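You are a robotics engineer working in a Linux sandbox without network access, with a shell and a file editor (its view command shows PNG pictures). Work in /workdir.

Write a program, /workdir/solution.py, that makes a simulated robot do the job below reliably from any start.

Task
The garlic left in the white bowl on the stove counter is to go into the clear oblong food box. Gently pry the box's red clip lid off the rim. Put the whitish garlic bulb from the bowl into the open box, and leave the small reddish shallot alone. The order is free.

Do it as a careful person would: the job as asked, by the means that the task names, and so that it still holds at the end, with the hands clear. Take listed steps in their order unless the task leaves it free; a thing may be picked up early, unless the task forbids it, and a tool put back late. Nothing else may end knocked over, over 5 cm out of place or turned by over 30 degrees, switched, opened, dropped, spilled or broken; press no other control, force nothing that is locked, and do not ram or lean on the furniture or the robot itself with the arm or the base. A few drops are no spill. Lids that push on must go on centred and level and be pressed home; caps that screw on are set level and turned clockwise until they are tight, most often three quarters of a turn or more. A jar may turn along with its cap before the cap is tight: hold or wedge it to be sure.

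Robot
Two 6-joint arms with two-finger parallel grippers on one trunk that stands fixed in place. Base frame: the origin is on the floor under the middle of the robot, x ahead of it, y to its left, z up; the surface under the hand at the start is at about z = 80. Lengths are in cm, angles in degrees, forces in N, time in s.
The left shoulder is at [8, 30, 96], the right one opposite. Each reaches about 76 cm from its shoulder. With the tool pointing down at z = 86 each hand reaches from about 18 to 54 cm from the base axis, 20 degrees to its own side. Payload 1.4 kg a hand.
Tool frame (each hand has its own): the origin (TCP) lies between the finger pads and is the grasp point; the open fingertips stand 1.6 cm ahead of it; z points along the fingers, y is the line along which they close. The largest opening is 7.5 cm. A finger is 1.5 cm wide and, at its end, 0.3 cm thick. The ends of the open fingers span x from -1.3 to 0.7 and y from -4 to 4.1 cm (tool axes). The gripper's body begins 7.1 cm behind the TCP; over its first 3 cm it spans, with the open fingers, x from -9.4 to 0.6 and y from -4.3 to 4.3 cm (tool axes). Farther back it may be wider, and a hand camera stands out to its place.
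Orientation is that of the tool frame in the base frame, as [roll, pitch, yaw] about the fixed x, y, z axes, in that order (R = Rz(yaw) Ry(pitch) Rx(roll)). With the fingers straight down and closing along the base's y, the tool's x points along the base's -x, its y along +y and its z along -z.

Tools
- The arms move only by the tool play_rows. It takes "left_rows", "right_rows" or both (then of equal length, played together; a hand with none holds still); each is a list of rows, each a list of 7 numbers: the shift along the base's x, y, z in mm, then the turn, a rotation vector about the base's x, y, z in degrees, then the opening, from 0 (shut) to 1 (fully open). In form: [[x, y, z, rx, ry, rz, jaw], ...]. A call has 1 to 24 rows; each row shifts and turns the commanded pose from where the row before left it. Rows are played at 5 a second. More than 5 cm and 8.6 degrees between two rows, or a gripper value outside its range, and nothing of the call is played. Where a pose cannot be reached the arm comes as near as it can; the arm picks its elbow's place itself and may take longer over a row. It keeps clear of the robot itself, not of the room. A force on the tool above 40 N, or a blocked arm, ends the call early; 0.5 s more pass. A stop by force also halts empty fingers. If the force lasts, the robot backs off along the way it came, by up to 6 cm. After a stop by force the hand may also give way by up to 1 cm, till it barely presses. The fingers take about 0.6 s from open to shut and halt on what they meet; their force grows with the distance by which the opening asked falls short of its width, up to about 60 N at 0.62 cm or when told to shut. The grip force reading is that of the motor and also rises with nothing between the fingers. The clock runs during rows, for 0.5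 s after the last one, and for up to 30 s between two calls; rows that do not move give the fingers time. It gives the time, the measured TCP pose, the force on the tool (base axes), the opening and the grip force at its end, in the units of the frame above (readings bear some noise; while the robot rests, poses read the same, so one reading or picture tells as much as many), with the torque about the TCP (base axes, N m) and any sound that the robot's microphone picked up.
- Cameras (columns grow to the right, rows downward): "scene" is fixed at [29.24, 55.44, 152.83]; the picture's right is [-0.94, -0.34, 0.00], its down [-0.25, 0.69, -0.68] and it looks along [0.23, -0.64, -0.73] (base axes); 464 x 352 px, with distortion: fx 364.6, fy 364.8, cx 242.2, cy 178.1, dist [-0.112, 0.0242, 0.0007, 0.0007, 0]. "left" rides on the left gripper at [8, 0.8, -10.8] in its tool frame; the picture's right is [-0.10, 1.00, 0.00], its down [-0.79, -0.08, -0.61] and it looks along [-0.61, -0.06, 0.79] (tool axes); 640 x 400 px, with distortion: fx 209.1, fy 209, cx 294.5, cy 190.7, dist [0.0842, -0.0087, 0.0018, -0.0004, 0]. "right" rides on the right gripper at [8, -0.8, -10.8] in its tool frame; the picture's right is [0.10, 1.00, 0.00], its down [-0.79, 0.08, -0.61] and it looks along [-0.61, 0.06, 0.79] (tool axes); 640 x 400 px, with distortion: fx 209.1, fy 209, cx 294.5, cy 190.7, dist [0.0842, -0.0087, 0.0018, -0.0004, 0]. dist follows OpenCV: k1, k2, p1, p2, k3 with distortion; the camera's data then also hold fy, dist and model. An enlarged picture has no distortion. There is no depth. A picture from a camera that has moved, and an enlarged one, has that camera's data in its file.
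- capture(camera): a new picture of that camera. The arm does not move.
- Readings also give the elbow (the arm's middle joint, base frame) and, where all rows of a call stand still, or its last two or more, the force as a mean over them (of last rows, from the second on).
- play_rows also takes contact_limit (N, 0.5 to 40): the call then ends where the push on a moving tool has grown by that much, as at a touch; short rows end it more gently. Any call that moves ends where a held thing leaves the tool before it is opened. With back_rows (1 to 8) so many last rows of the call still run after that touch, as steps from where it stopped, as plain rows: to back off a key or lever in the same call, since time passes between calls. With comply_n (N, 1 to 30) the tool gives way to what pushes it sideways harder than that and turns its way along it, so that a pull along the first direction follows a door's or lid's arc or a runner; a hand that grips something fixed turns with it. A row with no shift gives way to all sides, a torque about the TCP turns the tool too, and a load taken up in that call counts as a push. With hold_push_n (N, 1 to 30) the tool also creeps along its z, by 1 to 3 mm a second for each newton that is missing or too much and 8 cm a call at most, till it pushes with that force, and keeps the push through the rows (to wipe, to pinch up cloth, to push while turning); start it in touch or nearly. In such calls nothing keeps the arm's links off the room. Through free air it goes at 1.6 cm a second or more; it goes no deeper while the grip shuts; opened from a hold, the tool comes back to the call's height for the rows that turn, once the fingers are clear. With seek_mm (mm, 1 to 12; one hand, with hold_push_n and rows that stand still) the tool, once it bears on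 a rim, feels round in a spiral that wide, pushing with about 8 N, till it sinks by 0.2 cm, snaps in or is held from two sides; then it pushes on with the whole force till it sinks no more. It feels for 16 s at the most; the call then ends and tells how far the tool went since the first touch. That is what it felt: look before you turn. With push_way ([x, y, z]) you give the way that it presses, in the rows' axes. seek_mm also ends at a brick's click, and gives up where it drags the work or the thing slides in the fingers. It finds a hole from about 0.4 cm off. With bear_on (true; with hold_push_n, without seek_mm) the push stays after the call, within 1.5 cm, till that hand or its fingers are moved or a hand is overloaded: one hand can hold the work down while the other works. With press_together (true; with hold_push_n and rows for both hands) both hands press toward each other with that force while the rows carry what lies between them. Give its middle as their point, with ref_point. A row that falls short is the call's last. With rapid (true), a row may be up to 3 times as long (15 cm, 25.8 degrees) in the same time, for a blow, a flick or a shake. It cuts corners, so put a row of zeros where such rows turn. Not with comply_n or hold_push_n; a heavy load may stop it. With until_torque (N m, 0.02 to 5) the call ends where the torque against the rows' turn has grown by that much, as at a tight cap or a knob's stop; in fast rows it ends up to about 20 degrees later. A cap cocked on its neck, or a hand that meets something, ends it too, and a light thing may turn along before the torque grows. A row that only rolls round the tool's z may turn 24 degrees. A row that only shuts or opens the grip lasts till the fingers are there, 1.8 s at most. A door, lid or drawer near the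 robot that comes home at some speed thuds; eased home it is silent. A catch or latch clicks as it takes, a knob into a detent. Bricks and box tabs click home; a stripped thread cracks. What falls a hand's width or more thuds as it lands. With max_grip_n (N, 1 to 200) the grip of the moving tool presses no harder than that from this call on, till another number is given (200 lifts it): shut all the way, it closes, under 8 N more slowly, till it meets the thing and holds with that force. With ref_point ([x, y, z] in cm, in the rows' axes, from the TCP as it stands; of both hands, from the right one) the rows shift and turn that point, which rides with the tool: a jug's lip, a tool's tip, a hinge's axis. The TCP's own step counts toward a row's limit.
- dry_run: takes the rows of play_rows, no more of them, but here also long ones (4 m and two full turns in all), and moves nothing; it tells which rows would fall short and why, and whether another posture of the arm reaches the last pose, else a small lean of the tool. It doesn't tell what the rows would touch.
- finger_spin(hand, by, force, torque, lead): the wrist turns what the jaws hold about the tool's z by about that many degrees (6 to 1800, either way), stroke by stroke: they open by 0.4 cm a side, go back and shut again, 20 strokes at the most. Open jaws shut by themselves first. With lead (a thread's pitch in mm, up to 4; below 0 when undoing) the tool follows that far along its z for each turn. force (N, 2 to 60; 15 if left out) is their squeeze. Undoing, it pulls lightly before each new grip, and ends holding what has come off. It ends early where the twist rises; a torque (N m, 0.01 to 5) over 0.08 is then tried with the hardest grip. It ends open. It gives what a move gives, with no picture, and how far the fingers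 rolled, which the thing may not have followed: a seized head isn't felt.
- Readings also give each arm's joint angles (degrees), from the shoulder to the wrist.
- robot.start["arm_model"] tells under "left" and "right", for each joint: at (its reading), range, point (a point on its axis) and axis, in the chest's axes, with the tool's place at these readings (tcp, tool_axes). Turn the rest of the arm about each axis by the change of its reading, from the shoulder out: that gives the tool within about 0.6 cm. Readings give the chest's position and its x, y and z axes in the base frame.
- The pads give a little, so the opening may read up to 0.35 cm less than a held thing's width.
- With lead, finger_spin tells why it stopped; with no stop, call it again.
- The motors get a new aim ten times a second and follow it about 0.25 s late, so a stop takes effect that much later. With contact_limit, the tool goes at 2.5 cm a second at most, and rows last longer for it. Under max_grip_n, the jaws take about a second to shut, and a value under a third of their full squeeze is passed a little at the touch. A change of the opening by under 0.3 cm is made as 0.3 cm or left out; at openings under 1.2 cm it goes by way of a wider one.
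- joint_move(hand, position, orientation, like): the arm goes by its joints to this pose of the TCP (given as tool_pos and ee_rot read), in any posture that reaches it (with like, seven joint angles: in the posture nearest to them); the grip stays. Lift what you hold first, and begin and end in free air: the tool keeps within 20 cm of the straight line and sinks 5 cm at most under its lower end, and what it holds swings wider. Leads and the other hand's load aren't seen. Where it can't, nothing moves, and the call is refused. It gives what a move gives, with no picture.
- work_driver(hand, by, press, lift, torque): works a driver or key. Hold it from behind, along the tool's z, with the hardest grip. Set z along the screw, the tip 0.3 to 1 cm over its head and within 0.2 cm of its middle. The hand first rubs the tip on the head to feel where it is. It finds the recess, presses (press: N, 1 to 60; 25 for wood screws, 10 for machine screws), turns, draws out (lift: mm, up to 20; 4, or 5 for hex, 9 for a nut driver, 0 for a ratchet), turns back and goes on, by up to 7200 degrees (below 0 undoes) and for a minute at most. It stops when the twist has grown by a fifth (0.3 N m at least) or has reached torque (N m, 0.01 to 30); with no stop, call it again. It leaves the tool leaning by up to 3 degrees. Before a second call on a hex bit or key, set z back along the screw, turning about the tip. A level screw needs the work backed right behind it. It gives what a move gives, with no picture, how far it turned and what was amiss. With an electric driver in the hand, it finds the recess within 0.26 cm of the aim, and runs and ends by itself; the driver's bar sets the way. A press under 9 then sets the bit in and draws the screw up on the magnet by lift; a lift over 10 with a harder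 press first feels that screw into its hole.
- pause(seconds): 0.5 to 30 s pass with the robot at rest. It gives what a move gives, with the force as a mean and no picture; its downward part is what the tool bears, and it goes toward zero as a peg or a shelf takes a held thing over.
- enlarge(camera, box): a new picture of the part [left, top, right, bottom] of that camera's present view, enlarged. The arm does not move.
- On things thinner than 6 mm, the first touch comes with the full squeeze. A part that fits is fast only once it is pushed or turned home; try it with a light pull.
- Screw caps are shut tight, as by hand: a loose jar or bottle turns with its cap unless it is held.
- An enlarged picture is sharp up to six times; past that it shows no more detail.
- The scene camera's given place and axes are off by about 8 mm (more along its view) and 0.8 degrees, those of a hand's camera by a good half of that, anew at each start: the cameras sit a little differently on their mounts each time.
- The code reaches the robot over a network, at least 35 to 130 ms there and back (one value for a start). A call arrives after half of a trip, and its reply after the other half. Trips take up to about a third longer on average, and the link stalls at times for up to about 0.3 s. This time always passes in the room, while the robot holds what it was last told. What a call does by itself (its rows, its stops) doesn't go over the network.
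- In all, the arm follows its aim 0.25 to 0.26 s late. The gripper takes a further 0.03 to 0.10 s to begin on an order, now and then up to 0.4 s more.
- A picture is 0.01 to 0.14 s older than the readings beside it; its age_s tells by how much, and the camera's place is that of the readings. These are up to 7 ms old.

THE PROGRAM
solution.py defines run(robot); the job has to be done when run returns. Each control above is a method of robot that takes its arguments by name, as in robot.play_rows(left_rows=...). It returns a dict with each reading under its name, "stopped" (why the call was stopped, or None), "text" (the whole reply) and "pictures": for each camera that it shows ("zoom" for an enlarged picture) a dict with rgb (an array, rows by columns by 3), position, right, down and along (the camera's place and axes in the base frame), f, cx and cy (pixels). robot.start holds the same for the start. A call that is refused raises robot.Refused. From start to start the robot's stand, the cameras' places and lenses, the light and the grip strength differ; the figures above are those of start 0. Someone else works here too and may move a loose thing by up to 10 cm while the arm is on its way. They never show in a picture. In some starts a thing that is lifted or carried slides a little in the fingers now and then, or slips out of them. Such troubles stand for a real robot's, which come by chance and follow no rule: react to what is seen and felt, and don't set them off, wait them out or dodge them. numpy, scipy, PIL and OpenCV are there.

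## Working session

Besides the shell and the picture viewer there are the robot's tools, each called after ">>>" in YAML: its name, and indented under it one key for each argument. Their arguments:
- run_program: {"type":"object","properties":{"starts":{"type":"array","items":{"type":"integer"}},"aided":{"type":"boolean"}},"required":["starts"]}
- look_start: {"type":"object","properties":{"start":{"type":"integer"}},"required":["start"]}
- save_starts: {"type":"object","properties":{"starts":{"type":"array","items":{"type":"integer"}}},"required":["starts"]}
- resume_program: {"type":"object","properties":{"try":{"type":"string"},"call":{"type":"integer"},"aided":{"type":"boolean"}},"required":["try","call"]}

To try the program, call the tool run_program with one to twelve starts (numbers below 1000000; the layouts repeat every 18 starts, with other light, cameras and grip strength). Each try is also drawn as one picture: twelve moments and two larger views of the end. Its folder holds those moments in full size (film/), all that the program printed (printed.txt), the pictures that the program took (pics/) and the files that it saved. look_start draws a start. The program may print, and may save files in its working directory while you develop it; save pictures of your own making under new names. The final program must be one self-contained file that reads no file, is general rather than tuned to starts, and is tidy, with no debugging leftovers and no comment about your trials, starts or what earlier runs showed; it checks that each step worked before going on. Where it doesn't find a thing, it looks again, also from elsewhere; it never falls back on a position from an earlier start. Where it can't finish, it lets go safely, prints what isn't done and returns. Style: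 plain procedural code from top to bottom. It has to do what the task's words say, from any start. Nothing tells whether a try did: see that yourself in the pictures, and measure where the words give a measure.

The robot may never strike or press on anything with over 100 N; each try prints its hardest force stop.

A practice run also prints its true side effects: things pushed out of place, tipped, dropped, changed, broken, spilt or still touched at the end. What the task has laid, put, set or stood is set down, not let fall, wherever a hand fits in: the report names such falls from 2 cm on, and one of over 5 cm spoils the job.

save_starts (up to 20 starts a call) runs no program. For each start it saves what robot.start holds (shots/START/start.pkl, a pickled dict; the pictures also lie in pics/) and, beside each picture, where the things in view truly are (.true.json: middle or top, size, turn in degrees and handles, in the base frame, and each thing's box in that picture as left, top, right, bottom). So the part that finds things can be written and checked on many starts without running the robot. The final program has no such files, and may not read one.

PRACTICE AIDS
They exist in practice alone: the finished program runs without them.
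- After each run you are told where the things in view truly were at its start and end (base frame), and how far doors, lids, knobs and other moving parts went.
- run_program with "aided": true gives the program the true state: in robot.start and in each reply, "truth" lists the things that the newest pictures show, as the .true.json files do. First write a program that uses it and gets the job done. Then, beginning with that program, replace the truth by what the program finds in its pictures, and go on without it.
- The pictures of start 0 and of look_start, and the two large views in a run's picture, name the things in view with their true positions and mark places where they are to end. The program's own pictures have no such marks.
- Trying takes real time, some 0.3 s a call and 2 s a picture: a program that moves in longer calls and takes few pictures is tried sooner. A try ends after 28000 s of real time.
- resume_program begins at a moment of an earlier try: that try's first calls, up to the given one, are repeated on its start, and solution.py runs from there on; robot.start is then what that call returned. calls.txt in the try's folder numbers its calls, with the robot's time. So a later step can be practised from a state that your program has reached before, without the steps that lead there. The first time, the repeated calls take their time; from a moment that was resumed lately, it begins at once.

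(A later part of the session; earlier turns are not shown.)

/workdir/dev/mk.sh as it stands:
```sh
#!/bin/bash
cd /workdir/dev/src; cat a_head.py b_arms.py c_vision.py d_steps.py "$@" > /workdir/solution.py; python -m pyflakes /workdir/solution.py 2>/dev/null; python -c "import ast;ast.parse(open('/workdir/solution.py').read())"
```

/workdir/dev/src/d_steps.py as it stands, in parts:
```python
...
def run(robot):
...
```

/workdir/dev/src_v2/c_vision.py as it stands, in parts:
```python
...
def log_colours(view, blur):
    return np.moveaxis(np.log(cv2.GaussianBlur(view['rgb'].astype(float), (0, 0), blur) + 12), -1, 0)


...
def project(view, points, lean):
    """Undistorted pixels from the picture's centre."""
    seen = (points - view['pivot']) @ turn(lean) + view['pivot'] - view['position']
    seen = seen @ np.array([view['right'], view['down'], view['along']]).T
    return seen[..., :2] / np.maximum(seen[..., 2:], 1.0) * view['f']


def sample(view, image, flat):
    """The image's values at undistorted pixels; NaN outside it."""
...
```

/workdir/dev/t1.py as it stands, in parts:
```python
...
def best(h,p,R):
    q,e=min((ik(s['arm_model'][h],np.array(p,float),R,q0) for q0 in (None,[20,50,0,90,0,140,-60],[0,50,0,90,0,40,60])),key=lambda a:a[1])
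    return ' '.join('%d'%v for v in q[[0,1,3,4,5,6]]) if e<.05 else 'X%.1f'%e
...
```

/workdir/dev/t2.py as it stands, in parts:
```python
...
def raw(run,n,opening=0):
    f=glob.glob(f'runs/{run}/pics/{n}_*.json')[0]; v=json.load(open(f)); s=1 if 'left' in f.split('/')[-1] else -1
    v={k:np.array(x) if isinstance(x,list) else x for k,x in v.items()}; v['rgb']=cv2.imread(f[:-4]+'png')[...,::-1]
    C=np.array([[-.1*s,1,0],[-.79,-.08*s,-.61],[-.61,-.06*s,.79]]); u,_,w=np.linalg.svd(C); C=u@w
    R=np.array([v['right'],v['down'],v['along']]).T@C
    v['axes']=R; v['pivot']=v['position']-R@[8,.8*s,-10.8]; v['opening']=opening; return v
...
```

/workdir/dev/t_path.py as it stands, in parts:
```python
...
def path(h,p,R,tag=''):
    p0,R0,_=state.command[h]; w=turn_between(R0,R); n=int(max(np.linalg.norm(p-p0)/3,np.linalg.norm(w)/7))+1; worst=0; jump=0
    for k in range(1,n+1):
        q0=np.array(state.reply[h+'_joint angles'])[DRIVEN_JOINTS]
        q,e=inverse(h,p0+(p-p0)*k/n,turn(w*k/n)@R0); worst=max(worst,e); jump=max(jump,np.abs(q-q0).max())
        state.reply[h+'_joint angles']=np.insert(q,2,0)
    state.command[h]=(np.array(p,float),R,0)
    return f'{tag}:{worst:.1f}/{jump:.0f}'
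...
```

>>> run_program:
  starts: [34,35,36,37,38,39,40,41,42,43,44,45]

```text
start 34: the program ran to its end; ended at 301 s after 189 calls; force stops 0; side effects: none; picture: runs/033_start34/film.png
truly, at the start (base frame, cm): food box middle [51.5, -11.0, 83.4], turned -90.0 degrees; garlic bulb middle [68.5, 6.4, 83.5], turned -90.0 degrees; shallot middle [47.5, 25.0, 81.7], turned -90.0 degrees; food box lid middle [51.5, -11.0, 86.6], turned -90.0 degrees; tomato sauce bottle middle [63.0, 31.2, 91.8], turned -90.0 degrees; sugar jar middle [68.0, 20.5, 90.7], turned -90.0 degrees; annatto oil bottle middle [71.0, -33.5, 91.8], turned -90.0 degrees; sugar jar lid middle [68.0, 20.5, 100.5], turned -90.0 degrees; stock powder jar middle [74.0, 35.8, 91.2], turned -90.0 degrees; pan lid middle [71.5, -13.6, 85.6], turned -90.0 degrees; brown plate middle [71.5, -13.6, 81.7], turned -90.0 degrees; stock powder jar lid middle [74.0, 35.8, 101.5], turned -90.0 degrees; serving bowl middle [68.5, 6.4, 83.6], turned -90.0 degrees; hob right zone button middle [65.0, 64.0, 86.0], slid to -0.0 (shut 0.0, open 0.2)
truly, at the end (base frame, cm): food box middle [51.2, -10.2, 83.4], turned -92.0 degrees; garlic bulb middle [51.7, -10.3, 82.5], turned -85.0 degrees; shallot middle [47.5, 25.0, 81.7], turned -90.0 degrees; food box lid middle [51.4, -32.0, 80.5], turned -114.0 degrees; tomato sauce bottle middle [63.0, 31.2, 91.8], turned -90.0 degrees; sugar jar lid middle [68.0, 20.5, 100.5], turned -90.0 degrees; sugar jar middle [68.0, 20.5, 90.7], turned -90.0 degrees; annatto oil bottle middle [71.0, -33.5, 91.8], turned -90.0 degrees; stock powder jar lid middle [74.0, 35.8, 101.5], turned -90.0 degrees; stock powder jar middle [74.0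, 35.8, 91.2], turned -90.0 degrees; pan lid middle [71.5, -13.6, 85.6], turned -90.0 degrees; brown plate middle [71.5, -13.6, 81.7], turned -90.0 degrees; serving bowl middle [68.4, 7.0, 83.6], turned -85.0 degrees
truly, parts that move: hob right zone button slides from 0 (shut) to 2 (open) mm: -0 at the start, -0 to -0 on the way, -0 at the end
Done: the lid is off and the garlic lies in the box.

start 35: the program ran to its end; ended at 92 s after 63 calls; force stops 0; side effects: none; picture: runs/033_start35/film.png
truly, at the start (base frame, cm): food box middle [51.5, -11.0, 83.4], turned -90.0 degrees; garlic bulb middle [68.5, 6.4, 83.5], turned -90.0 degrees; shallot middle [47.5, 25.0, 81.7], turned -90.0 degrees; food box lid middle [51.5, -11.0, 86.6], turned -90.0 degrees; tomato sauce bottle middle [63.0, 31.2, 91.8], turned -90.0 degrees; sugar jar middle [68.0, 20.5, 90.7], turned -90.0 degrees; annatto oil bottle middle [71.0, -33.5, 91.8], turned -90.0 degrees; sugar jar lid middle [68.0, 20.5, 100.5], turned -90.0 degrees; stock powder jar middle [74.0, 35.8, 91.2], turned -90.0 degrees; pan lid middle [71.5, -13.6, 85.6], turned -90.0 degrees; brown plate middle [71.5, -13.6, 81.7], turned -90.0 degrees; stock powder jar lid middle [74.0, 35.8, 101.5], turned -90.0 degrees; serving bowl middle [68.5, 6.4, 83.6], turned -90.0 degrees; hob right zone button middle [65.0, 64.0, 86.0], slid to -0.0 (shut 0.0, open 0.2)
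truly, at the end (base frame, cm): food box middle [51.6, -11.3, 83.4], turned -92.0 degrees; garlic bulb middle [51.8, -11.7, 82.5], turned -88.0 degrees; shallot middle [47.5, 25.0, 81.7], turned -90.0 degrees; food box lid middle [52.2, -32.7, 80.5], turned -120.0 degrees; tomato sauce bottle middle [63.0, 31.2, 91.8], turned -90.0 degrees; sugar jar lid middle [68.0, 20.5, 100.5], turned -90.0 degrees; sugar jar middle [68.0, 20.5, 90.7], turned -90.0 degrees; annatto oil bottle middle [71.0, -33.5, 91.8], turned -90.0 degrees; stock powder jar lid middle [74.0, 35.8, 101.5], turned -90.0 degrees; stock powder jar middle [74.0, 35.8, 91.2], turned -90.0 degrees; pan lid middle [71.5, -13.6, 85.6], turned -90.0 degrees; brown plate middle [71.5, -13.6, 81.7], turned -90.0 degrees; serving bowl middle [68.5, 6.4, 83.6], turned -90.0 degrees
truly, parts that move: hob right zone button slides from 0 (shut) to 2 (open) mm: -0 at the start, -0 to -0 on the way, -0 at the end
Done: the lid is off and the garlic lies in the box.

start 36: the program ran to its end; ended at 94 s after 65 calls; force stops 0; side effects: none; picture: runs/033_start36/film.png
truly, at the start (base frame, cm): food box middle [51.5, -6.0, 83.4], turned -90.0 degrees; garlic bulb middle [68.5, 11.4, 83.5], turned -90.0 degrees; shallot middle [47.5, 30.0, 81.7], turned -90.0 degrees; tomato sauce bottle middle [63.0, 36.2, 91.8], turned -90.0 degrees; food box lid middle [51.5, -6.0, 86.6], turned -90.0 degrees; sugar jar middle [68.0, 25.5, 90.7], turned -90.0 degrees; sugar jar lid middle [68.0, 25.5, 100.5], turned -90.0 degrees; annatto oil bottle middle [71.0, -28.5, 91.8], turned -90.0 degrees; serving bowl middle [68.5, 11.4, 83.6], turned -90.0 degrees; stock powder jar middle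 [74.0, 40.8, 91.2], turned -90.0 degrees; pan lid middle [71.5, -8.6, 85.6], turned -90.0 degrees; stock powder jar lid middle [74.0, 40.8, 101.5], turned -90.0 degrees; brown plate middle [71.5, -8.6, 81.7], turned -90.0 degrees
truly, at the end (base frame, cm): food box middle [51.3, -6.1, 83.4], turned -92.0 degrees; garlic bulb middle [51.1, -5.8, 82.5], turned -91.0 degrees; shallot middle [47.5, 30.0, 81.7], turned -90.0 degrees; food box lid middle [52.2, -28.1, 80.5], turned -119.0 degrees; tomato sauce bottle middle [63.0, 36.2, 91.8], turned -90.0 degrees; sugar jar lid middle [68.0, 25.5, 100.5], turned -90.0 degrees; sugar jar middle [68.0, 25.5, 90.7], turned -90.0 degrees; annatto oil bottle middle [71.0, -28.5, 91.8], turned -90.0 degrees; stock powder jar lid middle [74.0, 40.8, 101.5], turned -90.0 degrees; stock powder jar middle [74.0, 40.8, 91.2], turned -90.0 degrees; serving bowl middle [68.5, 11.4, 83.6], turned -90.0 degrees; pan lid middle [71.5, -8.6, 85.6], turned -90.0 degrees; brown plate middle [71.5, -8.6, 81.7], turned -90.0 degrees
Done: the lid is off and the garlic lies in the box.

start 37: the program ran to its end; ended at 207 s after 135 calls; force stops 0; side effects: none; picture: runs/033_start37/film.png
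truly, at the start (base frame, cm): food box middle [46.5, -11.0, 83.4], turned -90.0 degrees; garlic bulb middle [63.5, 6.4, 83.5], turned -90.0 degrees; shallot middle [42.5, 25.0, 81.7], turned -90.0 degrees; tomato sauce bottle middle [58.0, 31.2, 91.8], turned -90.0 degrees; food box lid middle [46.5, -11.0, 86.6], turned -90.0 degrees; sugar jar middle [63.0, 20.5, 90.7], turned -90.0 degrees; annatto oil bottle middle [66.0, -33.5, 91.8], turned -90.0 degrees; sugar jar lid middle [63.0, 20.5, 100.5], turned -90.0 degrees; stock powder jar middle [69.0, 35.8, 91.2], turned -90.0 degrees; pan lid middle [66.5, -13.6, 85.6], turned -90.0 degrees; brown plate middle [66.5, -13.6, 81.7], turned -90.0 degrees; stock powder jar lid middle [69.0, 35.8, 101.5], turned -90.0 degrees; serving bowl middle [63.5, 6.4, 83.6], turned -90.0 degrees; hob right zone button middle [60.0, 64.0, 86.0], slid to -0.0 (shut 0.0, open 0.2); salt jar middle [81.0, -39.3, 89.9], turned -90.0 degrees; cooking wine bottle middle [83.0, 36.5, 92.3], turned -90.0 degrees
truly, at the end (base frame, cm): food box middle [46.9, -11.3, 83.4], turned -94.0 degrees; garlic bulb middle [61.4, 5.9, 83.5], turned -111.0 degrees; shallot middle [42.5, 25.0, 81.7], turned -90.0 degrees; food box lid middle [47.6, -34.2, 80.5], turned -123.0 degrees; tomato sauce bottle middle [58.0, 31.2, 91.8], turned -90.0 degrees; sugar jar lid middle [63.0, 20.5, 100.5], turned -90.0 degrees; sugar jar middle [63.0, 20.5, 90.7], turned -90.0 degrees; annatto oil bottle middle [66.0, -33.5, 91.8], turned -90.0 degrees; stock powder jar lid middle [69.0, 35.8, 101.5], turned -90.0 degrees; stock powder jar middle [69.0, 35.8, 91.2], turned -90.0 degrees; pan lid middle [66.5, -13.6, 85.6], turned -90.0 degrees; brown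 plate middle [66.5, -13.6, 81.7], turned -90.0 degrees; serving bowl middle [63.6, 5.9, 83.6], turned -90.0 degrees; salt jar lid middle [81.0, -39.3, 99.0], turned -90.0 degrees
truly, parts that move: hob right zone button slides from 0 (shut) to 2 (open) mm: -0 at the start, -0 to -0 on the way, -0 at the end
Not done: the lid is off, but the garlic is not seen in the box.

start 38: the program ran to its end; ended at 89 s after 63 calls; force stops 0; side effects: none; picture: runs/033_start38/film.png
truly, at the start (base frame, cm): food box middle [51.5, -11.0, 83.4], turned -90.0 degrees; garlic bulb middle [68.5, 6.4, 83.5], turned -90.0 degrees; shallot middle [47.5, 25.0, 81.7], turned -90.0 degrees; food box lid middle [51.5, -11.0, 86.6], turned -90.0 degrees; tomato sauce bottle middle [63.0, 31.2, 91.8], turned -90.0 degrees; sugar jar middle [68.0, 20.5, 90.7], turned -90.0 degrees; annatto oil bottle middle [71.0, -33.5, 91.8], turned -90.0 degrees; sugar jar lid middle [68.0, 20.5, 100.5], turned -90.0 degrees; stock powder jar middle [74.0, 35.8, 91.2], turned -90.0 degrees; pan lid middle [71.5, -13.6, 85.6], turned -90.0 degrees; brown plate middle [71.5, -13.6, 81.7], turned -90.0 degrees; stock powder jar lid middle [74.0, 35.8, 101.5], turned -90.0 degrees; serving bowl middle [68.5, 6.4, 83.6], turned -90.0 degrees; hob right zone button middle [65.0, 64.0, 86.0], slid to -0.0 (shut 0.0, open 0.2)
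truly, at the end (base frame, cm): food box middle [50.2, -11.2, 83.4], turned -85.0 degrees; garlic bulb middle [50.4, -11.2, 82.5], turned -81.0 degrees; shallot middle [47.5, 25.0, 81.7], turned -90.0 degrees; food box lid middle [51.4, -32.3, 80.5], turned -110.0 degrees; tomato sauce bottle middle [63.0, 31.2, 91.8], turned -90.0 degrees; sugar jar lid middle [68.0, 20.5, 100.5], turned -90.0 degrees; sugar jar middle [68.0, 20.5, 90.7], turned -90.0 degrees; annatto oil bottle middle [71.0, -33.5, 91.8], turned -90.0 degrees; stock powder jar lid middle [74.0, 35.8, 101.5], turned -90.0 degrees; stock powder jar middle [74.0, 35.8, 91.2], turned -90.0 degrees; pan lid middle [71.5, -13.6, 85.6], turned -90.0 degrees; brown plate middle [71.5, -13.6, 81.7], turned -90.0 degrees; serving bowl middle [68.5, 6.4, 83.6], turned -90.0 degrees
truly, parts that move: hob right zone button slides from 0 (shut) to 2 (open) mm: -0 at the start, -0 to -0 on the way, -0 at the end
Done: the lid is off and the garlic lies in the box.

start 39: the program ran to its end; ended at 97 s after 65 calls; force stops 0; side effects: none; picture: runs/033_start39/film.png
truly, at the start (base frame, cm): food box middle [51.5, -6.0, 83.4], turned -90.0 degrees; garlic bulb middle [68.5, 11.4, 83.5], turned -90.0 degrees; shallot middle [47.5, 30.0, 81.7], turned -90.0 degrees; tomato sauce bottle middle [63.0, 36.2, 91.8], turned -90.0 degrees; food box lid middle [51.5, -6.0, 86.6], turned -90.0 degrees; sugar jar middle [68.0, 25.5, 90.7], turned -90.0 degrees; sugar jar lid middle [68.0, 25.5, 100.5], turned -90.0 degrees; annatto oil bottle middle [71.0, -28.5, 91.8], turned -90.0 degrees; serving bowl middle [68.5, 11.4, 83.6], turned -90.0 degrees; stock powder jar middle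 [74.0, 40.8, 91.2], turned -90.0 degrees; pan lid middle [71.5, -8.6, 85.6], turned -90.0 degrees; brown plate middle [71.5, -8.6, 81.7], turned -90.0 degrees
truly, at the end (base frame, cm): food box middle [51.4, -6.1, 83.4], turned -90.0 degrees; garlic bulb middle [52.3, -5.9, 82.5], turned -86.0 degrees; shallot middle [47.5, 30.0, 81.7], turned -90.0 degrees; food box lid middle [53.2, -27.1, 80.5], turned -116.0 degrees; tomato sauce bottle middle [63.0, 36.2, 91.8], turned -90.0 degrees; sugar jar lid middle [68.0, 25.5, 100.5], turned -90.0 degrees; sugar jar middle [68.0, 25.5, 90.7], turned -90.0 degrees; annatto oil bottle middle [71.0, -28.5, 91.8], turned -90.0 degrees; stock powder jar lid middle [74.0, 40.8, 101.5], turned -90.0 degrees; stock powder jar middle [74.0, 40.8, 91.2], turned -90.0 degrees; serving bowl middle [68.5, 11.4, 83.6], turned -90.0 degrees; pan lid middle [71.5, -8.6, 85.6], turned -90.0 degrees; brown plate middle [71.5, -8.6, 81.7], turned -90.0 degrees
Done: the lid is off and the garlic lies in the box.

start 40: the program ran to its end; ended at 91 s after 65 calls; force stops 0; side effects: none; picture: runs/033_start40/film.png
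truly, at the start (base frame, cm): food box middle [46.5, -11.0, 83.4], turned -90.0 degrees; garlic bulb middle [63.5, 6.4, 83.5], turned -90.0 degrees; shallot middle [42.5, 25.0, 81.7], turned -90.0 degrees; tomato sauce bottle middle [58.0, 31.2, 91.8], turned -90.0 degrees; food box lid middle [46.5, -11.0, 86.6], turned -90.0 degrees; sugar jar middle [63.0, 20.5, 90.7], turned -90.0 degrees; annatto oil bottle middle [66.0, -33.5, 91.8], turned -90.0 degrees; sugar jar lid middle [63.0, 20.5, 100.5], turned -90.0 degrees; stock powder jar middle [69.0, 35.8, 91.2], turned -90.0 degrees; pan lid middle [66.5, -13.6, 85.6], turned -90.0 degrees; brown plate middle [66.5, -13.6, 81.7], turned -90.0 degrees; stock powder jar lid middle [69.0, 35.8, 101.5], turned -90.0 degrees; serving bowl middle [63.5, 6.4, 83.6], turned -90.0 degrees; hob right zone button middle [60.0, 64.0, 86.0], slid to -0.0 (shut 0.0, open 0.2); salt jar middle [81.0, -39.3, 89.9], turned -90.0 degrees; cooking wine bottle middle [83.0, 36.5, 92.3], turned -90.0 degrees
truly, at the end (base frame, cm): food box middle [46.2, -11.1, 83.4], turned -89.0 degrees; garlic bulb middle [46.8, -11.2, 82.5], turned -81.0 degrees; shallot middle [42.5, 25.0, 81.7], turned -90.0 degrees; food box lid middle [46.2, -33.4, 80.5], turned -116.0 degrees; tomato sauce bottle middle [58.0, 31.2, 91.8], turned -90.0 degrees; sugar jar lid middle [63.0, 20.5, 100.5], turned -90.0 degrees; sugar jar middle [63.0, 20.5, 90.7], turned -90.0 degrees; annatto oil bottle middle [66.0, -33.5, 91.8], turned -90.0 degrees; stock powder jar lid middle [69.0, 35.8, 101.5], turned -90.0 degrees; stock powder jar middle [69.0, 35.8, 91.2], turned -90.0 degrees; pan lid middle [66.5, -13.6, 85.6], turned -90.0 degrees;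 brown plate middle [66.5, -13.6, 81.7], turned -90.0 degrees; serving bowl middle [63.5, 6.4, 83.6], turned -90.0 degrees; hob right zone button middle [60.0, 64.0, 86.0], slid to -0.0 (shut 0.0, open 0.2); salt jar lid middle [81.0, -39.3, 99.0], turned -90.0 degrees
truly, parts that move: hob right zone button slides from 0 (shut) to 2 (open) mm: -0 at the start, -0 to -0 on the way, -0 at the end
Done: the lid is off and the garlic lies in the box.

start 41: the program ran to its end; ended at 116 s after 81 calls; force stops 0; side effects: none; picture: runs/033_start41/film.png
truly, at the start (base frame, cm): food box middle [51.5, -11.0, 83.4], turned -90.0 degrees; garlic bulb middle [68.5, 6.4, 83.5], turned -90.0 degrees; shallot middle [47.5, 25.0, 81.7], turned -90.0 degrees; food box lid middle [51.5, -11.0, 86.6], turned -90.0 degrees; tomato sauce bottle middle [63.0, 31.2, 91.8], turned -90.0 degrees; sugar jar middle [68.0, 20.5, 90.7], turned -90.0 degrees; annatto oil bottle middle [71.0, -33.5, 91.8], turned -90.0 degrees; sugar jar lid middle [68.0, 20.5, 100.5], turned -90.0 degrees; stock powder jar middle [74.0, 35.8, 91.2], turned -90.0 degrees; pan lid middle [71.5, -13.6, 85.6], turned -90.0 degrees; brown plate middle [71.5, -13.6, 81.7], turned -90.0 degrees; stock powder jar lid middle [74.0, 35.8, 101.5], turned -90.0 degrees; serving bowl middle [68.5, 6.4, 83.6], turned -90.0 degrees; hob right zone button middle [65.0, 64.0, 86.0], slid to -0.0 (shut 0.0, open 0.2)
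truly, at the end (base frame, cm): food box middle [51.1, -10.9, 83.4], turned -89.0 degrees; garlic bulb middle [49.6, -10.7, 82.5], turned -80.0 degrees; shallot middle [47.5, 25.0, 81.7], turned -90.0 degrees; food box lid middle [51.7, -33.1, 80.5], turned -114.0 degrees; tomato sauce bottle middle [63.0, 31.2, 91.8], turned -90.0 degrees; sugar jar lid middle [68.0, 20.5, 100.5], turned -90.0 degrees; sugar jar middle [68.0, 20.5, 90.7], turned -90.0 degrees; annatto oil bottle middle [71.0, -33.5, 91.8], turned -90.0 degrees; stock powder jar lid middle [74.0, 35.8, 101.5], turned -90.0 degrees; stock powder jar middle [74.0, 35.8, 91.2], turned -90.0 degrees; pan lid middle [71.5, -13.6, 85.6], turned -90.0 degrees; brown plate middle [71.5, -13.6, 81.7], turned -90.0 degrees; serving bowl middle [68.4, 6.4, 83.6], turned -91.0 degrees
truly, parts that move: hob right zone button slides from 0 (shut) to 2 (open) mm: -0 at the start, -0 to -0 on the way, -0 at the end
Done: the lid is off and the garlic lies in the box.

start 42: the program ran to its end; ended at 95 s after 63 calls; force stops 0; side effects: none; picture: runs/033_start42/film.png
truly, at the start (base frame, cm): food box middle [51.5, -6.0, 83.4], turned -90.0 degrees; garlic bulb middle [68.5, 11.4, 83.5], turned -90.0 degrees; shallot middle [47.5, 30.0, 81.7], turned -90.0 degrees; tomato sauce bottle middle [63.0, 36.2, 91.8], turned -90.0 degrees; food box lid middle [51.5, -6.0, 86.6], turned -90.0 degrees; sugar jar middle [68.0, 25.5, 90.7], turned -90.0 degrees; sugar jar lid middle [68.0, 25.5, 100.5], turned -90.0 degrees; annatto oil bottle middle [71.0, -28.5, 91.8], turned -90.0 degrees; serving bowl middle [68.5, 11.4, 83.6], turned -90.0 degrees; stock powder jar middle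 [74.0, 40.8, 91.2], turned -90.0 degrees; pan lid middle [71.5, -8.6, 85.6], turned -90.0 degrees; brown plate middle [71.5, -8.6, 81.7], turned -90.0 degrees
truly, at the end (base frame, cm): food box middle [51.3, -6.0, 83.4], turned -88.0 degrees; garlic bulb middle [51.3, -6.7, 82.5], turned -85.0 degrees; food box lid middle [51.9, -27.2, 80.5], turned -116.0 degrees; tomato sauce bottle middle [63.0, 36.2, 91.8], turned -90.0 degrees; sugar jar lid middle [68.0, 25.5, 100.5], turned -90.0 degrees; sugar jar middle [68.0, 25.5, 90.7], turned -90.0 degrees; annatto oil bottle middle [71.0, -28.5, 91.8], turned -90.0 degrees; stock powder jar lid middle [74.0, 40.8, 101.5], turned -90.0 degrees; stock powder jar middle [74.0, 40.8, 91.2], turned -90.0 degrees; serving bowl middle [68.5, 11.4, 83.6], turned -90.0 degrees; pan lid middle [71.5, -8.6, 85.6], turned -90.0 degrees; brown plate middle [71.5, -8.6, 81.7], turned -90.0 degrees
Done: the lid is off and the garlic lies in the box.

start 43: the program ran to its end; ended at 89 s after 63 calls; force stops 0; side effects: none; picture: runs/033_start43/film.png
truly, at the start (base frame, cm): food box middle [46.5, -11.0, 83.4], turned -90.0 degrees; garlic bulb middle [63.5, 6.4, 83.5], turned -90.0 degrees; shallot middle [42.5, 25.0, 81.7], turned -90.0 degrees; tomato sauce bottle middle [58.0, 31.2, 91.8], turned -90.0 degrees; food box lid middle [46.5, -11.0, 86.6], turned -90.0 degrees; sugar jar middle [63.0, 20.5, 90.7], turned -90.0 degrees; annatto oil bottle middle [66.0, -33.5, 91.8], turned -90.0 degrees; sugar jar lid middle [63.0, 20.5, 100.5], turned -90.0 degrees; stock powder jar middle [69.0, 35.8, 91.2], turned -90.0 degrees; pan lid middle [66.5, -13.6, 85.6], turned -90.0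 degrees; brown plate middle [66.5, -13.6, 81.7], turned -90.0 degrees; stock powder jar lid middle [69.0, 35.8, 101.5], turned -90.0 degrees; serving bowl middle [63.5, 6.4, 83.6], turned -90.0 degrees; hob right zone button middle [60.0, 64.0, 86.0], slid to -0.0 (shut 0.0, open 0.2); salt jar middle [81.0, -39.3, 89.9], turned -90.0 degrees; cooking wine bottle middle [83.0, 36.5, 92.3], turned -90.0 degrees
truly, at the end (base frame, cm): food box middle [46.2, -11.5, 83.4], turned -88.0 degrees; garlic bulb middle [47.2, -12.0, 82.5], turned -82.0 degrees; shallot middle [42.5, 25.0, 81.7], turned -90.0 degrees; food box lid middle [47.9, -32.5, 80.5], turned -116.0 degrees; tomato sauce bottle middle [58.0, 31.2, 91.8], turned -90.0 degrees; sugar jar lid middle [63.0, 20.5, 100.5], turned -90.0 degrees; sugar jar middle [63.0, 20.5, 90.7], turned -90.0 degrees; annatto oil bottle middle [66.0, -33.5, 91.8], turned -90.0 degrees; stock powder jar lid middle [69.0, 35.8, 101.5], turned -90.0 degrees; stock powder jar middle [69.0, 35.8, 91.2], turned -90.0 degrees; pan lid middle [66.5, -13.6, 85.6], turned -90.0 degrees; brown plate middle [66.5, -13.6, 81.7], turned -90.0 degrees; serving bowl middle [63.5, 6.4, 83.6], turned -90.0 degrees; hob right zone button middle [60.0, 64.0, 86.0], slid to -0.0 (shut 0.0, open 0.2)
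truly, parts that move: hob right zone button slides from 0 (shut) to 2 (open) mm: -0 at the start, -0 to -0 on the way, -0 at the end
Done: the lid is off and the garlic lies in the box.

start 44: the program ran to its end; ended at 96 s after 66 calls; force stops 0; side effects: none; picture: runs/033_start44/film.png
truly, at the start (base frame, cm): food box middle [51.5, -11.0, 83.4], turned -90.0 degrees; garlic bulb middle [68.5, 6.4, 83.5], turned -90.0 degrees; shallot middle [47.5, 25.0, 81.7], turned -90.0 degrees; food box lid middle [51.5, -11.0, 86.6], turned -90.0 degrees; tomato sauce bottle middle [63.0, 31.2, 91.8], turned -90.0 degrees; sugar jar middle [68.0, 20.5, 90.7], turned -90.0 degrees; annatto oil bottle middle [71.0, -33.5, 91.8], turned -90.0 degrees; sugar jar lid middle [68.0, 20.5, 100.5], turned -90.0 degrees; stock powder jar middle [74.0, 35.8, 91.2], turned -90.0 degrees; pan lid middle [71.5, -13.6, 85.6], turned -90.0 degrees; brown plate middle [71.5, -13.6, 81.7], turned -90.0 degrees; stock powder jar lid middle [74.0, 35.8, 101.5], turned -90.0 degrees; serving bowl middle [68.5, 6.4, 83.6], turned -90.0 degrees; hob right zone button middle [65.0, 64.0, 86.0], slid to -0.0 (shut 0.0, open 0.2)
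truly, at the end (base frame, cm): food box middle [51.2, -10.5, 83.4], turned -89.0 degrees; garlic bulb middle [50.3, -11.0, 82.5], turned -82.0 degrees; shallot middle [47.5, 25.0, 81.7], turned -90.0 degrees; food box lid middle [51.8, -32.6, 80.5], turned -119.0 degrees; tomato sauce bottle middle [63.0, 31.2, 91.8], turned -90.0 degrees; sugar jar lid middle [68.0, 20.5, 100.5], turned -90.0 degrees; sugar jar middle [68.0, 20.5, 90.7], turned -90.0 degrees; annatto oil bottle middle [71.0, -33.5, 91.8], turned -90.0 degrees; stock powder jar lid middle [74.0, 35.8, 101.5], turned -90.0 degrees; stock powder jar middle [74.0, 35.8, 91.2], turned -90.0 degrees; pan lid middle [71.5, -13.6, 85.6], turned -90.0 degrees; brown plate middle [71.5, -13.6, 81.7], turned -90.0 degrees; serving bowl middle [68.5, 6.4, 83.6], turned -90.0 degrees
truly, parts that move: hob right zone button slides from 0 (shut) to 2 (open) mm: -0 at the start, -0 to -0 on the way, -0 at the end
Done: the lid is off and the garlic lies in the box.

start 45: the program ran to its end; ended at 92 s after 61 calls; force stops 0; side effects: none; picture: runs/033_start45/film.png
truly, at the start (base frame, cm): food box middle [46.5, -11.0, 83.4], turned -90.0 degrees; garlic bulb middle [63.5, 6.4, 83.5], turned -90.0 degrees; shallot middle [42.5, 25.0, 81.7], turned -90.0 degrees; tomato sauce bottle middle [58.0, 31.2, 91.8], turned -90.0 degrees; food box lid middle [46.5, -11.0, 86.6], turned -90.0 degrees; sugar jar middle [63.0, 20.5, 90.7], turned -90.0 degrees; annatto oil bottle middle [66.0, -33.5, 91.8], turned -90.0 degrees; sugar jar lid middle [63.0, 20.5, 100.5], turned -90.0 degrees; stock powder jar middle [69.0, 35.8, 91.2], turned -90.0 degrees; pan lid middle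 [66.5, -13.6, 85.6], turned -90.0 degrees; brown plate middle [66.5, -13.6, 81.7], turned -90.0 degrees; stock powder jar lid middle [69.0, 35.8, 101.5], turned -90.0 degrees; serving bowl middle [63.5, 6.4, 83.6], turned -90.0 degrees; hob right zone button middle [60.0, 64.0, 86.0], slid to -0.0 (shut 0.0, open 0.2); salt jar middle [81.0, -39.3, 89.9], turned -90.0 degrees; cooking wine bottle middle [83.0, 36.5, 92.3], turned -90.0 degrees
truly, at the end (base frame, cm): food box middle [46.3, -11.2, 83.4], turned -87.0 degrees; garlic bulb middle [47.8, -12.1, 82.5], turned -84.0 degrees; shallot middle [42.5, 25.0, 81.7], turned -90.0 degrees; food box lid middle [46.2, -31.8, 80.5], turned -114.0 degrees; tomato sauce bottle middle [58.0, 31.2, 91.8], turned -90.0 degrees; sugar jar lid middle [63.0, 20.5, 100.5], turned -90.0 degrees; sugar jar middle [63.0, 20.5, 90.7], turned -90.0 degrees; annatto oil bottle middle [66.0, -33.5, 91.8], turned -90.0 degrees; stock powder jar lid middle [69.0, 35.8, 101.5], turned -90.0 degrees; stock powder jar middle [69.0, 35.8, 91.2], turned -90.0 degrees; pan lid middle [66.5, -13.6, 85.6], turned -90.0 degrees; brown plate middle [66.5, -13.6, 81.7], turned -90.0 degrees; serving bowl middle [63.5, 6.4, 83.6], turned -90.0 degrees; hob right zone button middle [60.0, 64.0, 86.0], slid to -0.0 (shut 0.0, open 0.2)
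truly, parts that move: hob right zone button slides from 0 (shut) to 2 (open) mm: -0 at the start, -0 to -0 on the way, -0 at the end
Done: the lid is off and the garlic lies in the box.
```

```bash
cd /workdir; sed -n '38,66p' runs/033_start37/calls.txt | cut -c1-110; dev/mk.sh shim.py
```

```text
38 54.8 s play_rows
39 55.0 s capture
40 57.2 s play_rows
41 58.2 s play_rows
42 61.3 s play_rows
43 61.4 s capture
44 63.4 s play_rows
45 63.5 s capture
46 64.9 s play_rows
47 65.7 s play_rows
48 65.8 s capture
49 68.9 s play_rows
50 71.9 s play_rows
51 73.8 s play_rows
52 74.9 s play_rows
53 78.0 s play_rows
54 80.0 s play_rows
55 80.2 s capture
56 82.3 s play_rows
57 83.2 s play_rows
58 85.2 s play_rows
59 85.3 s capture
60 87.1 s play_rows
61 87.2 s capture
62 88.7 s play_rows
63 88.8 s capture
64 92.0 s play_rows
65 95.6 s play_rows
66 97.0 s play_rows
```

>>> run_program:
  starts: [37,34,41]
  aided: true

```text
start 37: the program ran to its end; ended at 95 s after 63 calls; force stops 0; side effects: none; picture: runs/034_start37/film.png
truly, at the start (base frame, cm): food box middle [46.5, -11.0, 83.4], turned -90.0 degrees; garlic bulb middle [63.5, 6.4, 83.5], turned -90.0 degrees; shallot middle [42.5, 25.0, 81.7], turned -90.0 degrees; tomato sauce bottle middle [58.0, 31.2, 91.8], turned -90.0 degrees; food box lid middle [46.5, -11.0, 86.6], turned -90.0 degrees; sugar jar middle [63.0, 20.5, 90.7], turned -90.0 degrees; annatto oil bottle middle [66.0, -33.5, 91.8], turned -90.0 degrees; sugar jar lid middle [63.0, 20.5, 100.5], turned -90.0 degrees; stock powder jar middle [69.0, 35.8, 91.2], turned -90.0 degrees; pan lid middle [66.5, -13.6, 85.6], turned -90.0 degrees; brown plate middle [66.5, -13.6, 81.7], turned -90.0 degrees; stock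 powder jar lid middle [69.0, 35.8, 101.5], turned -90.0 degrees; serving bowl middle [63.5, 6.4, 83.6], turned -90.0 degrees; hob right zone button middle [60.0, 64.0, 86.0], slid to -0.0 (shut 0.0, open 0.2); salt jar middle [81.0, -39.3, 89.9], turned -90.0 degrees; cooking wine bottle middle [83.0, 36.5, 92.3], turned -90.0 degrees
truly, at the end (base frame, cm): food box middle [46.8, -11.2, 83.4], turned -95.0 degrees; garlic bulb middle [47.8, -12.3, 82.5], turned -88.0 degrees; shallot middle [42.5, 25.0, 81.7], turned -90.0 degrees; food box lid middle [47.1, -33.6, 80.5], turned -120.0 degrees; tomato sauce bottle middle [58.0, 31.2, 91.8], turned -90.0 degrees; sugar jar lid middle [63.0, 20.5, 100.5], turned -90.0 degrees; sugar jar middle [63.0, 20.5, 90.7], turned -90.0 degrees; annatto oil bottle middle [66.0, -33.5, 91.8], turned -90.0 degrees; stock powder jar lid middle [69.0, 35.8, 101.5], turned -90.0 degrees; stock powder jar middle [69.0, 35.8, 91.2], turned -90.0 degrees; pan lid middle [66.5, -13.6, 85.6], turned -90.0 degrees; brown plate middle [66.5, -13.6, 81.7], turned -90.0 degrees; serving bowl middle [63.5, 6.4, 83.6], turned -90.0 degrees
truly, parts that move: hob right zone button slides from 0 (shut) to 2 (open) mm: -0 at the start, -0 to -0 on the way, -0 at the end
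30 pry_lid pop 0.41
Done: the lid is off and the garlic lies in the box.
t 94.8 looks 13

start 34: the program ran to its end; ended at 97 s after 65 calls; force stops 0; side effects: none; picture: runs/034_start34/film.png
truly, at the start (base frame, cm): food box middle [51.5, -11.0, 83.4], turned -90.0 degrees; garlic bulb middle [68.5, 6.4, 83.5], turned -90.0 degrees; shallot middle [47.5, 25.0, 81.7], turned -90.0 degrees; food box lid middle [51.5, -11.0, 86.6], turned -90.0 degrees; tomato sauce bottle middle [63.0, 31.2, 91.8], turned -90.0 degrees; sugar jar middle [68.0, 20.5, 90.7], turned -90.0 degrees; annatto oil bottle middle [71.0, -33.5, 91.8], turned -90.0 degrees; sugar jar lid middle [68.0, 20.5, 100.5], turned -90.0 degrees; stock powder jar middle [74.0, 35.8, 91.2], turned -90.0 degrees; pan lid middle [71.5, -13.6, 85.6], turned -90.0 degrees; brown plate middle [71.5, -13.6, 81.7], turned -90.0 degrees; stock powder jar lid middle [74.0, 35.8, 101.5], turned -90.0 degrees; serving bowl middle [68.5, 6.4, 83.6], turned -90.0 degrees; hob right zone button middle [65.0, 64.0, 86.0], slid to -0.0 (shut 0.0, open 0.2)
truly, at the end (base frame, cm): food box middle [51.3, -10.7, 83.4], turned -88.0 degrees; garlic bulb middle [53.2, -10.4, 82.5], turned -82.0 degrees; shallot middle [47.5, 25.0, 81.7], turned -90.0 degrees; food box lid middle [52.0, -31.7, 80.5], turned -114.0 degrees; tomato sauce bottle middle [63.0, 31.2, 91.8], turned -90.0 degrees; sugar jar lid middle [68.0, 20.5, 100.5], turned -90.0 degrees; sugar jar middle [68.0, 20.5, 90.7], turned -90.0 degrees; annatto oil bottle middle [71.0, -33.5, 91.8], turned -90.0 degrees; stock powder jar lid middle [74.0, 35.8, 101.5], turned -90.0 degrees; stock powder jar middle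 [74.0, 35.8, 91.2], turned -90.0 degrees; pan lid middle [71.5, -13.6, 85.6], turned -90.0 degrees; brown plate middle [71.5, -13.6, 81.7], turned -90.0 degrees; serving bowl middle [68.5, 6.4, 83.6], turned -90.0 degrees
truly, parts that move: hob right zone button slides from 0 (shut) to 2 (open) mm: -0 at the start, -0 to -0 on the way, -0 at the end
32 pry_lid pop 1.04
Done: the lid is off and the garlic lies in the box.
t 96.7 looks 13

start 41: the program ran to its end; ended at 91 s after 63 calls; force stops 0; side effects: none; picture: runs/034_start41/film.png
truly, at the start (base frame, cm): food box middle [51.5, -11.0, 83.4], turned -90.0 degrees; garlic bulb middle [68.5, 6.4, 83.5], turned -90.0 degrees; shallot middle [47.5, 25.0, 81.7], turned -90.0 degrees; food box lid middle [51.5, -11.0, 86.6], turned -90.0 degrees; tomato sauce bottle middle [63.0, 31.2, 91.8], turned -90.0 degrees; sugar jar middle [68.0, 20.5, 90.7], turned -90.0 degrees; annatto oil bottle middle [71.0, -33.5, 91.8], turned -90.0 degrees; sugar jar lid middle [68.0, 20.5, 100.5], turned -90.0 degrees; stock powder jar middle [74.0, 35.8, 91.2], turned -90.0 degrees; pan lid middle [71.5, -13.6, 85.6], turned -90.0 degrees; brown plate middle [71.5, -13.6, 81.7], turned -90.0 degrees; stock powder jar lid middle [74.0, 35.8, 101.5], turned -90.0 degrees; serving bowl middle [68.5, 6.4, 83.6], turned -90.0 degrees; hob right zone button middle [65.0, 64.0, 86.0], slid to -0.0 (shut 0.0, open 0.2)
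truly, at the end (base frame, cm): food box middle [51.1, -11.5, 83.4], turned -89.0 degrees; garlic bulb middle [51.3, -11.8, 82.5], turned -79.0 degrees; shallot middle [47.5, 25.0, 81.7], turned -90.0 degrees; food box lid middle [52.0, -32.9, 80.5], turned -114.0 degrees; tomato sauce bottle middle [63.0, 31.2, 91.8], turned -90.0 degrees; sugar jar lid middle [68.0, 20.5, 100.5], turned -90.0 degrees; sugar jar middle [68.0, 20.5, 90.7], turned -90.0 degrees; annatto oil bottle middle [71.0, -33.5, 91.8], turned -90.0 degrees; stock powder jar lid middle [74.0, 35.8, 101.5], turned -90.0 degrees; stock powder jar middle [74.0, 35.8, 91.2], turned -90.0 degrees; pan lid middle [71.5, -13.6, 85.6], turned -90.0 degrees; brown plate middle [71.5, -13.6, 81.7], turned -90.0 degrees; serving bowl middle [68.5, 6.4, 83.6], turned -91.0 degrees
truly, parts that move: hob right zone button slides from 0 (shut) to 2 (open) mm: -0 at the start, -0 to -0 on the way, -0 at the end
29 pry_lid pop 0.41
Done: the lid is off and the garlic lies in the box.
t 91.4 looks 13
```

```bash
cd /workdir; ls runs/033_start37/ runs/033_start37/pics | head -60 | tr '\n' ' '; sed -n 1,25p dev/t2.py; for s in 37 34 41; do grep -E 'garlic \[|grip_garlic|serving bowl|take_from' runs/034_start$s/log.txt | grep -v '^look' | sed -e 's/ B\[.*G\[/ G[/' | cut -c1-120 | sed -n 3,10p; echo; done
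```

```text
runs/033_start37/: calls.txt film film.png pics printed.txt solution.py  runs/033_start37/pics: 000_left.json 000_left.png 000_right.json 000_right.png 000_scene.json 000_scene.png 003_right.json 003_right.png 005_right.json 005_right.png 009_right.json 009_right.png 013_right.json 013_right.png 020_left.json 020_left.png 023_left.json 023_left.png 048_right.json 048_right.png 053_left.json 053_left.png 055_left.json 055_left.png 058_left.json 058_left.png 068_right.json 068_right.png 073_left.json 073_left.png 075_left.json 075_left.png 077_left.json 077_left.png 087_right.json 087_right.png 092_left.json 092_left.png 094_left.json 094_left.png 097_left.json 097_left.png 106_right.json 106_right.png 111_left.json 111_left.png 113_left.json 113_left.png 115_left.json 115_left.png 124_right.json import sys,time,re,glob,pickle; sys.path.insert(0,'dev')
from ld import mont
for f in 'a_head','b_arms','c_vision': exec(open(f'dev/src/{f}.py').read())
np.set_printoptions(precision=1,suppress=True,linewidth=170)
def views(pat,tag,cam=None):
    for f in sorted(glob.glob(f'runs/{pat}/pics.pkl')):
        for t,c,v,r,T in pickle.load(open(f,'rb')):
            if re.fullmatch(r'\d+('+tag+')',t) and cam in(None,c): yield f.split('/')[1]+' '+t+' '+c[0],v,{k:np.array(x['centre']) for k,x in T.items()}
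import json
def raw(run,n,opening=0):
    f=glob.glob(f'runs/{run}/pics/{n}_*.json')[0]; v=json.load(open(f)); s=1 if 'left' in f.split('/')[-1] else -1
    v={k:np.array(x) if isinstance(x,list) else x for k,x in v.items()}; v['rgb']=cv2.imread(f[:-4]+'png')[...,::-1]
    C=np.array([[-.1*s,1,0],[-.79,-.08*s,-.61],[-.61,-.06*s,.79]]); u,_,w=np.linalg.svd(C); C=u@w
    R=np.array([v['right'],v['down'],v['along']]).T@C
    v['axes']=R; v['pivot']=v['position']-R@[8,.8*s,-10.8]; v['opening']=opening; return v
def show(v,items,txt=''):
    im=cv2.resize(v['rgb'][...,::-1],None,fx=2,fy=2,interpolation=cv2.INTER_CUBIC)
    for (shape,p),col in zip(items,((0,255,0),(255,0,0),(0,0,255),(0,255,255))):
        if p is None: continue
        fl=project(v,placed(outline_points(shape),p),p[4:]); g=np.indices(v['rgb'].shape[:2]).astype(float)
        for u,w in zip(sample(v,g[1],fl),sample(v,g[0],fl)):
            if np.isfinite(u): cv2.circle(im,(int(2*u+1),int(2*w+1)),2,col,-1)
    cv2.putText(im,txt,(5,30),0,1,(0,255,255),2); return im
  find serving bowl [ 1.3 -0.5 -0.6  1.6 -2.  -1.4  0. ] [1.0]
  garlic [ 1.3 -0.5] from centre [0. 0.] 0.42
65.0 take_from_bowl l[60.9  7.1 91.7] o6.36 F[-4.3  1.  -0.4]  G[63.5  6.4 83.5] 
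65.8 take_from_bowl l[61.1  7.1 91.2] o6.36 F[ 2.4 -2.2  0.8]  G[63.5  6.4 83.5] 
  fit serving bowl [ 1.5 -0.6 -0.6  1.2 -2.5 -2.6  0.4] d [ 0.3 -0.1 -0.1] [0.98]
69.0 grip_garlic l[65.2  6.  82.8] o6.36 F[-12.9   5.8   0.6]  G[63.5  6.4 83.5] 
72.0 grip_garlic l[65.3  6.  82.6] o3.96 F[ 0.2 -1.6  1.8]  G[63.5  6.4 83.5] 
74.0 grip_garlic l[61.2  7.3 89.7] o3.96 F[ 4.  -0.9 -2.2]  G[59.6  7.8 90.6] 

  find serving bowl [-0.1  0.7  3.2 -3.2  3.4  4.5 -0. ] [0.99]
  garlic [-0.1  0.7] from centre [0. 0.] 0.36
65.1 take_from_bowl l[64.6  8.4 95.8] o6.38 F[ 8.5 -3.9  2.4]  G[68.5  6.4 83.5] 
66.0 take_from_bowl l[64.5  8.4 95.1] o6.38 F[-9.8  3.  -1.5]  G[68.5  6.4 83.5] 
  fit serving bowl [-0.6  0.2  1.6 -3.2  3.5  2.4  0. ] d [-0.5 -0.5 -1.6] [0.93]
69.5 grip_garlic l[68.3  6.7 85.4] o6.36 F[-9.9  3.4  2.1]  G[68.5  6.4 83.5] 
72.9 grip_garlic l[68.1  6.7 84.6] o4.06 F[0.8 0.2 1.8]  G[68.8  7.2 83.5] 
75.0 grip_garlic l[63.9  8.2 92.5] o4.06 F[-6.2  2.2 -2.5]  G[64.7  8.6 91.4] 

  find serving bowl [-1.   0.4  0.6 -0.4  0.7  0.9 -0. ] [0.99]
  garlic [-1.   0.4] from centre [0. 0.] 0.41
61.0 take_from_bowl l[63.5  8.1 92.9] o6.37 F[-8.7  2.1 -1.4]  G[68.5  6.4 83.5] 
61.8 take_from_bowl l[63.8  8.2 92.8] o6.37 F[-7.8  3.3 -1.8]  G[68.5  6.4 83.5] 
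  fit serving bowl [-0.8  0.5  0.4 -1.   0.5 -0.1  0.5] d [ 0.3  0.1 -0.2] [0.98]
64.9 grip_garlic l[68.   6.8 84. ] o6.37 F[-0.3 -0.3  1.8]  G[68.5  6.4 83.5] 
68.3 grip_garlic l[68.1  6.9 83.5] o4.07 F[ 7.5 -3.   2.5]  G[68.6  6.7 83.5] 
70.5 grip_garlic l[63.7  8.5 90.9] o4.07 F[-9.4  2.8 -3.5]  G[64.2  8.3 90.9] 
```

```bash
cd /workdir; sed -n '/calls\|^#/p' runs/033_start37/calls.txt | head -3; python - <<'E'
import cv2,glob,numpy as np
def im(run,n,box=(150,40,470,300)):
    a=cv2.imread(glob.glob(f'runs/{run}/pics/{n}_*.png')[0]); l,t,r,b=box; a=a[t:b,l:r].copy(); cv2.putText(a,run[-2:]+' '+n,(3,15),0,.5,(0,255,255),1); return a
rows=[np.hstack([im('033_start37',n) for n in ns]) for ns in (('055','058','075','077'),('094','097','113','115'))]
cv2.imwrite('pics/a.png',np.vstack(rows))
E
ls runs/033_start37/film
```

```text
00_0s.png
01_20s.png
02_32s.png
03_48s.png
04_69s.png
05_80s.png
06_97s.png
07_110s.png
08_131s.png
09_161s.png
10_181s.png
11_207s.png
```

View /workdir/pics/a.png

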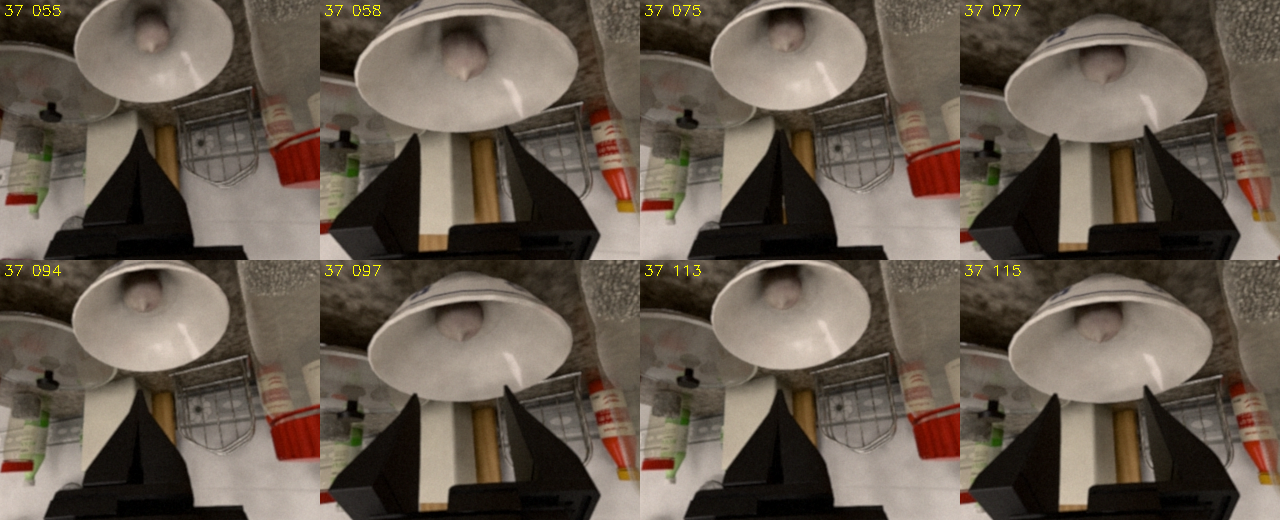

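```bash
cd /workdir; cat > dev/t11.py <<'E'
import sys; sys.path.insert(0,'dev')
from t2 import *
import os
def held(run):
    fs=sorted(glob.glob(f'runs/{run}/pics/*_left.png'))
    return raw(run,os.path.basename(fs[-3]).split('_')[0]) if 'left' in fs[-3] else None
def sphere(v):
    r,g,b=log_colours(v,0.8); best=None
    ang=np.linspace(0,2*np.pi,40,endpoint=False)
    C=np.array([v['right'],v['down'],v['along']])
    img=g
    for x in np.arange(-2.5,2.51,.1):
      for z in np.arange(-2.5,3.01,.1):
        c=v['pivot']+v['axes']@[x,0,z]; d=c-v['position']; n=d/np.linalg.norm(d)
        a=np.cross(n,v['axes'][:,1]); a/=np.linalg.norm(a); bb=np.cross(n,a)
        ring=np.cos(ang)[:,None]*a+np.sin(ang)[:,None]*bb
        i=sample(v,img,project(v,c+1.9*ring,np.zeros(3))); o=sample(v,img,project(v,c+2.25*ring,np.zeros(3)))
        s=np.nanmean(np.clip(np.abs(i-o),0,.5))
        if best is None or s>best[0]: best=(s,x,z,c,ring)
    return best
ims=[]
for run in sys.argv[1:]:
    fs=[f for f in sorted(glob.glob(f'runs/{run}/pics/*_left.png'))]
    n=os.path.basename(fs[-3]).split('_')[0]
    v=raw(run,n); s,x,z,c,ring=sphere(v)
    im=v['rgb'][...,::-1].copy(); g=np.indices(im.shape[:2]).astype(float); fl=project(v,c+2.05*ring,np.zeros(3))
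    for u,w in zip(sample(v,g[1],fl),sample(v,g[0],fl)): cv2.circle(im,(int(u+.5),int(w+.5)),0,(0,255,0),-1)
    t=project(v,v['pivot'][None],np.zeros(3)); cv2.circle(im,(int(sample(v,g[1],t)[0]),int(sample(v,g[0],t)[0])),2,(0,0,255),-1)
    im=im[110:270,215:375].copy(); cv2.putText(im,f'{run[-2:]} {x:.1f} {z:.1f}',(3,12),0,.45,(0,255,255),1); ims.append(im)
while len(ims)%8: ims.append(ims[0]*0)
cv2.imwrite('pics/a.png',np.vstack([np.hstack(ims[i:i+8]) for i in range(0,len(ims),8)]))
E
ls runs/033_start35/pics/*_left.png | tr '\n' ' '; sed -i 's/fs\[-3\])\.split(._.)\[0\]$/fs[-2]).split("_")[0]/' dev/t11.py; python dev/t11.py 033_start{34,35,36,38,39,40,41,42,43,44,45} 034_start{37,34,41} 029_start{26,27,28,29,30,31,32,33} 032_start{19,23}
```

```text
runs/033_start35/pics/000_left.png runs/033_start35/pics/020_left.png runs/033_start35/pics/023_left.png runs/033_start35/pics/053_left.png runs/033_start35/pics/055_left.png runs/033_start35/pics/058_left.png runs/033_start35/pics/065_left.png runs/033_start35/pics/068_left.png 
```

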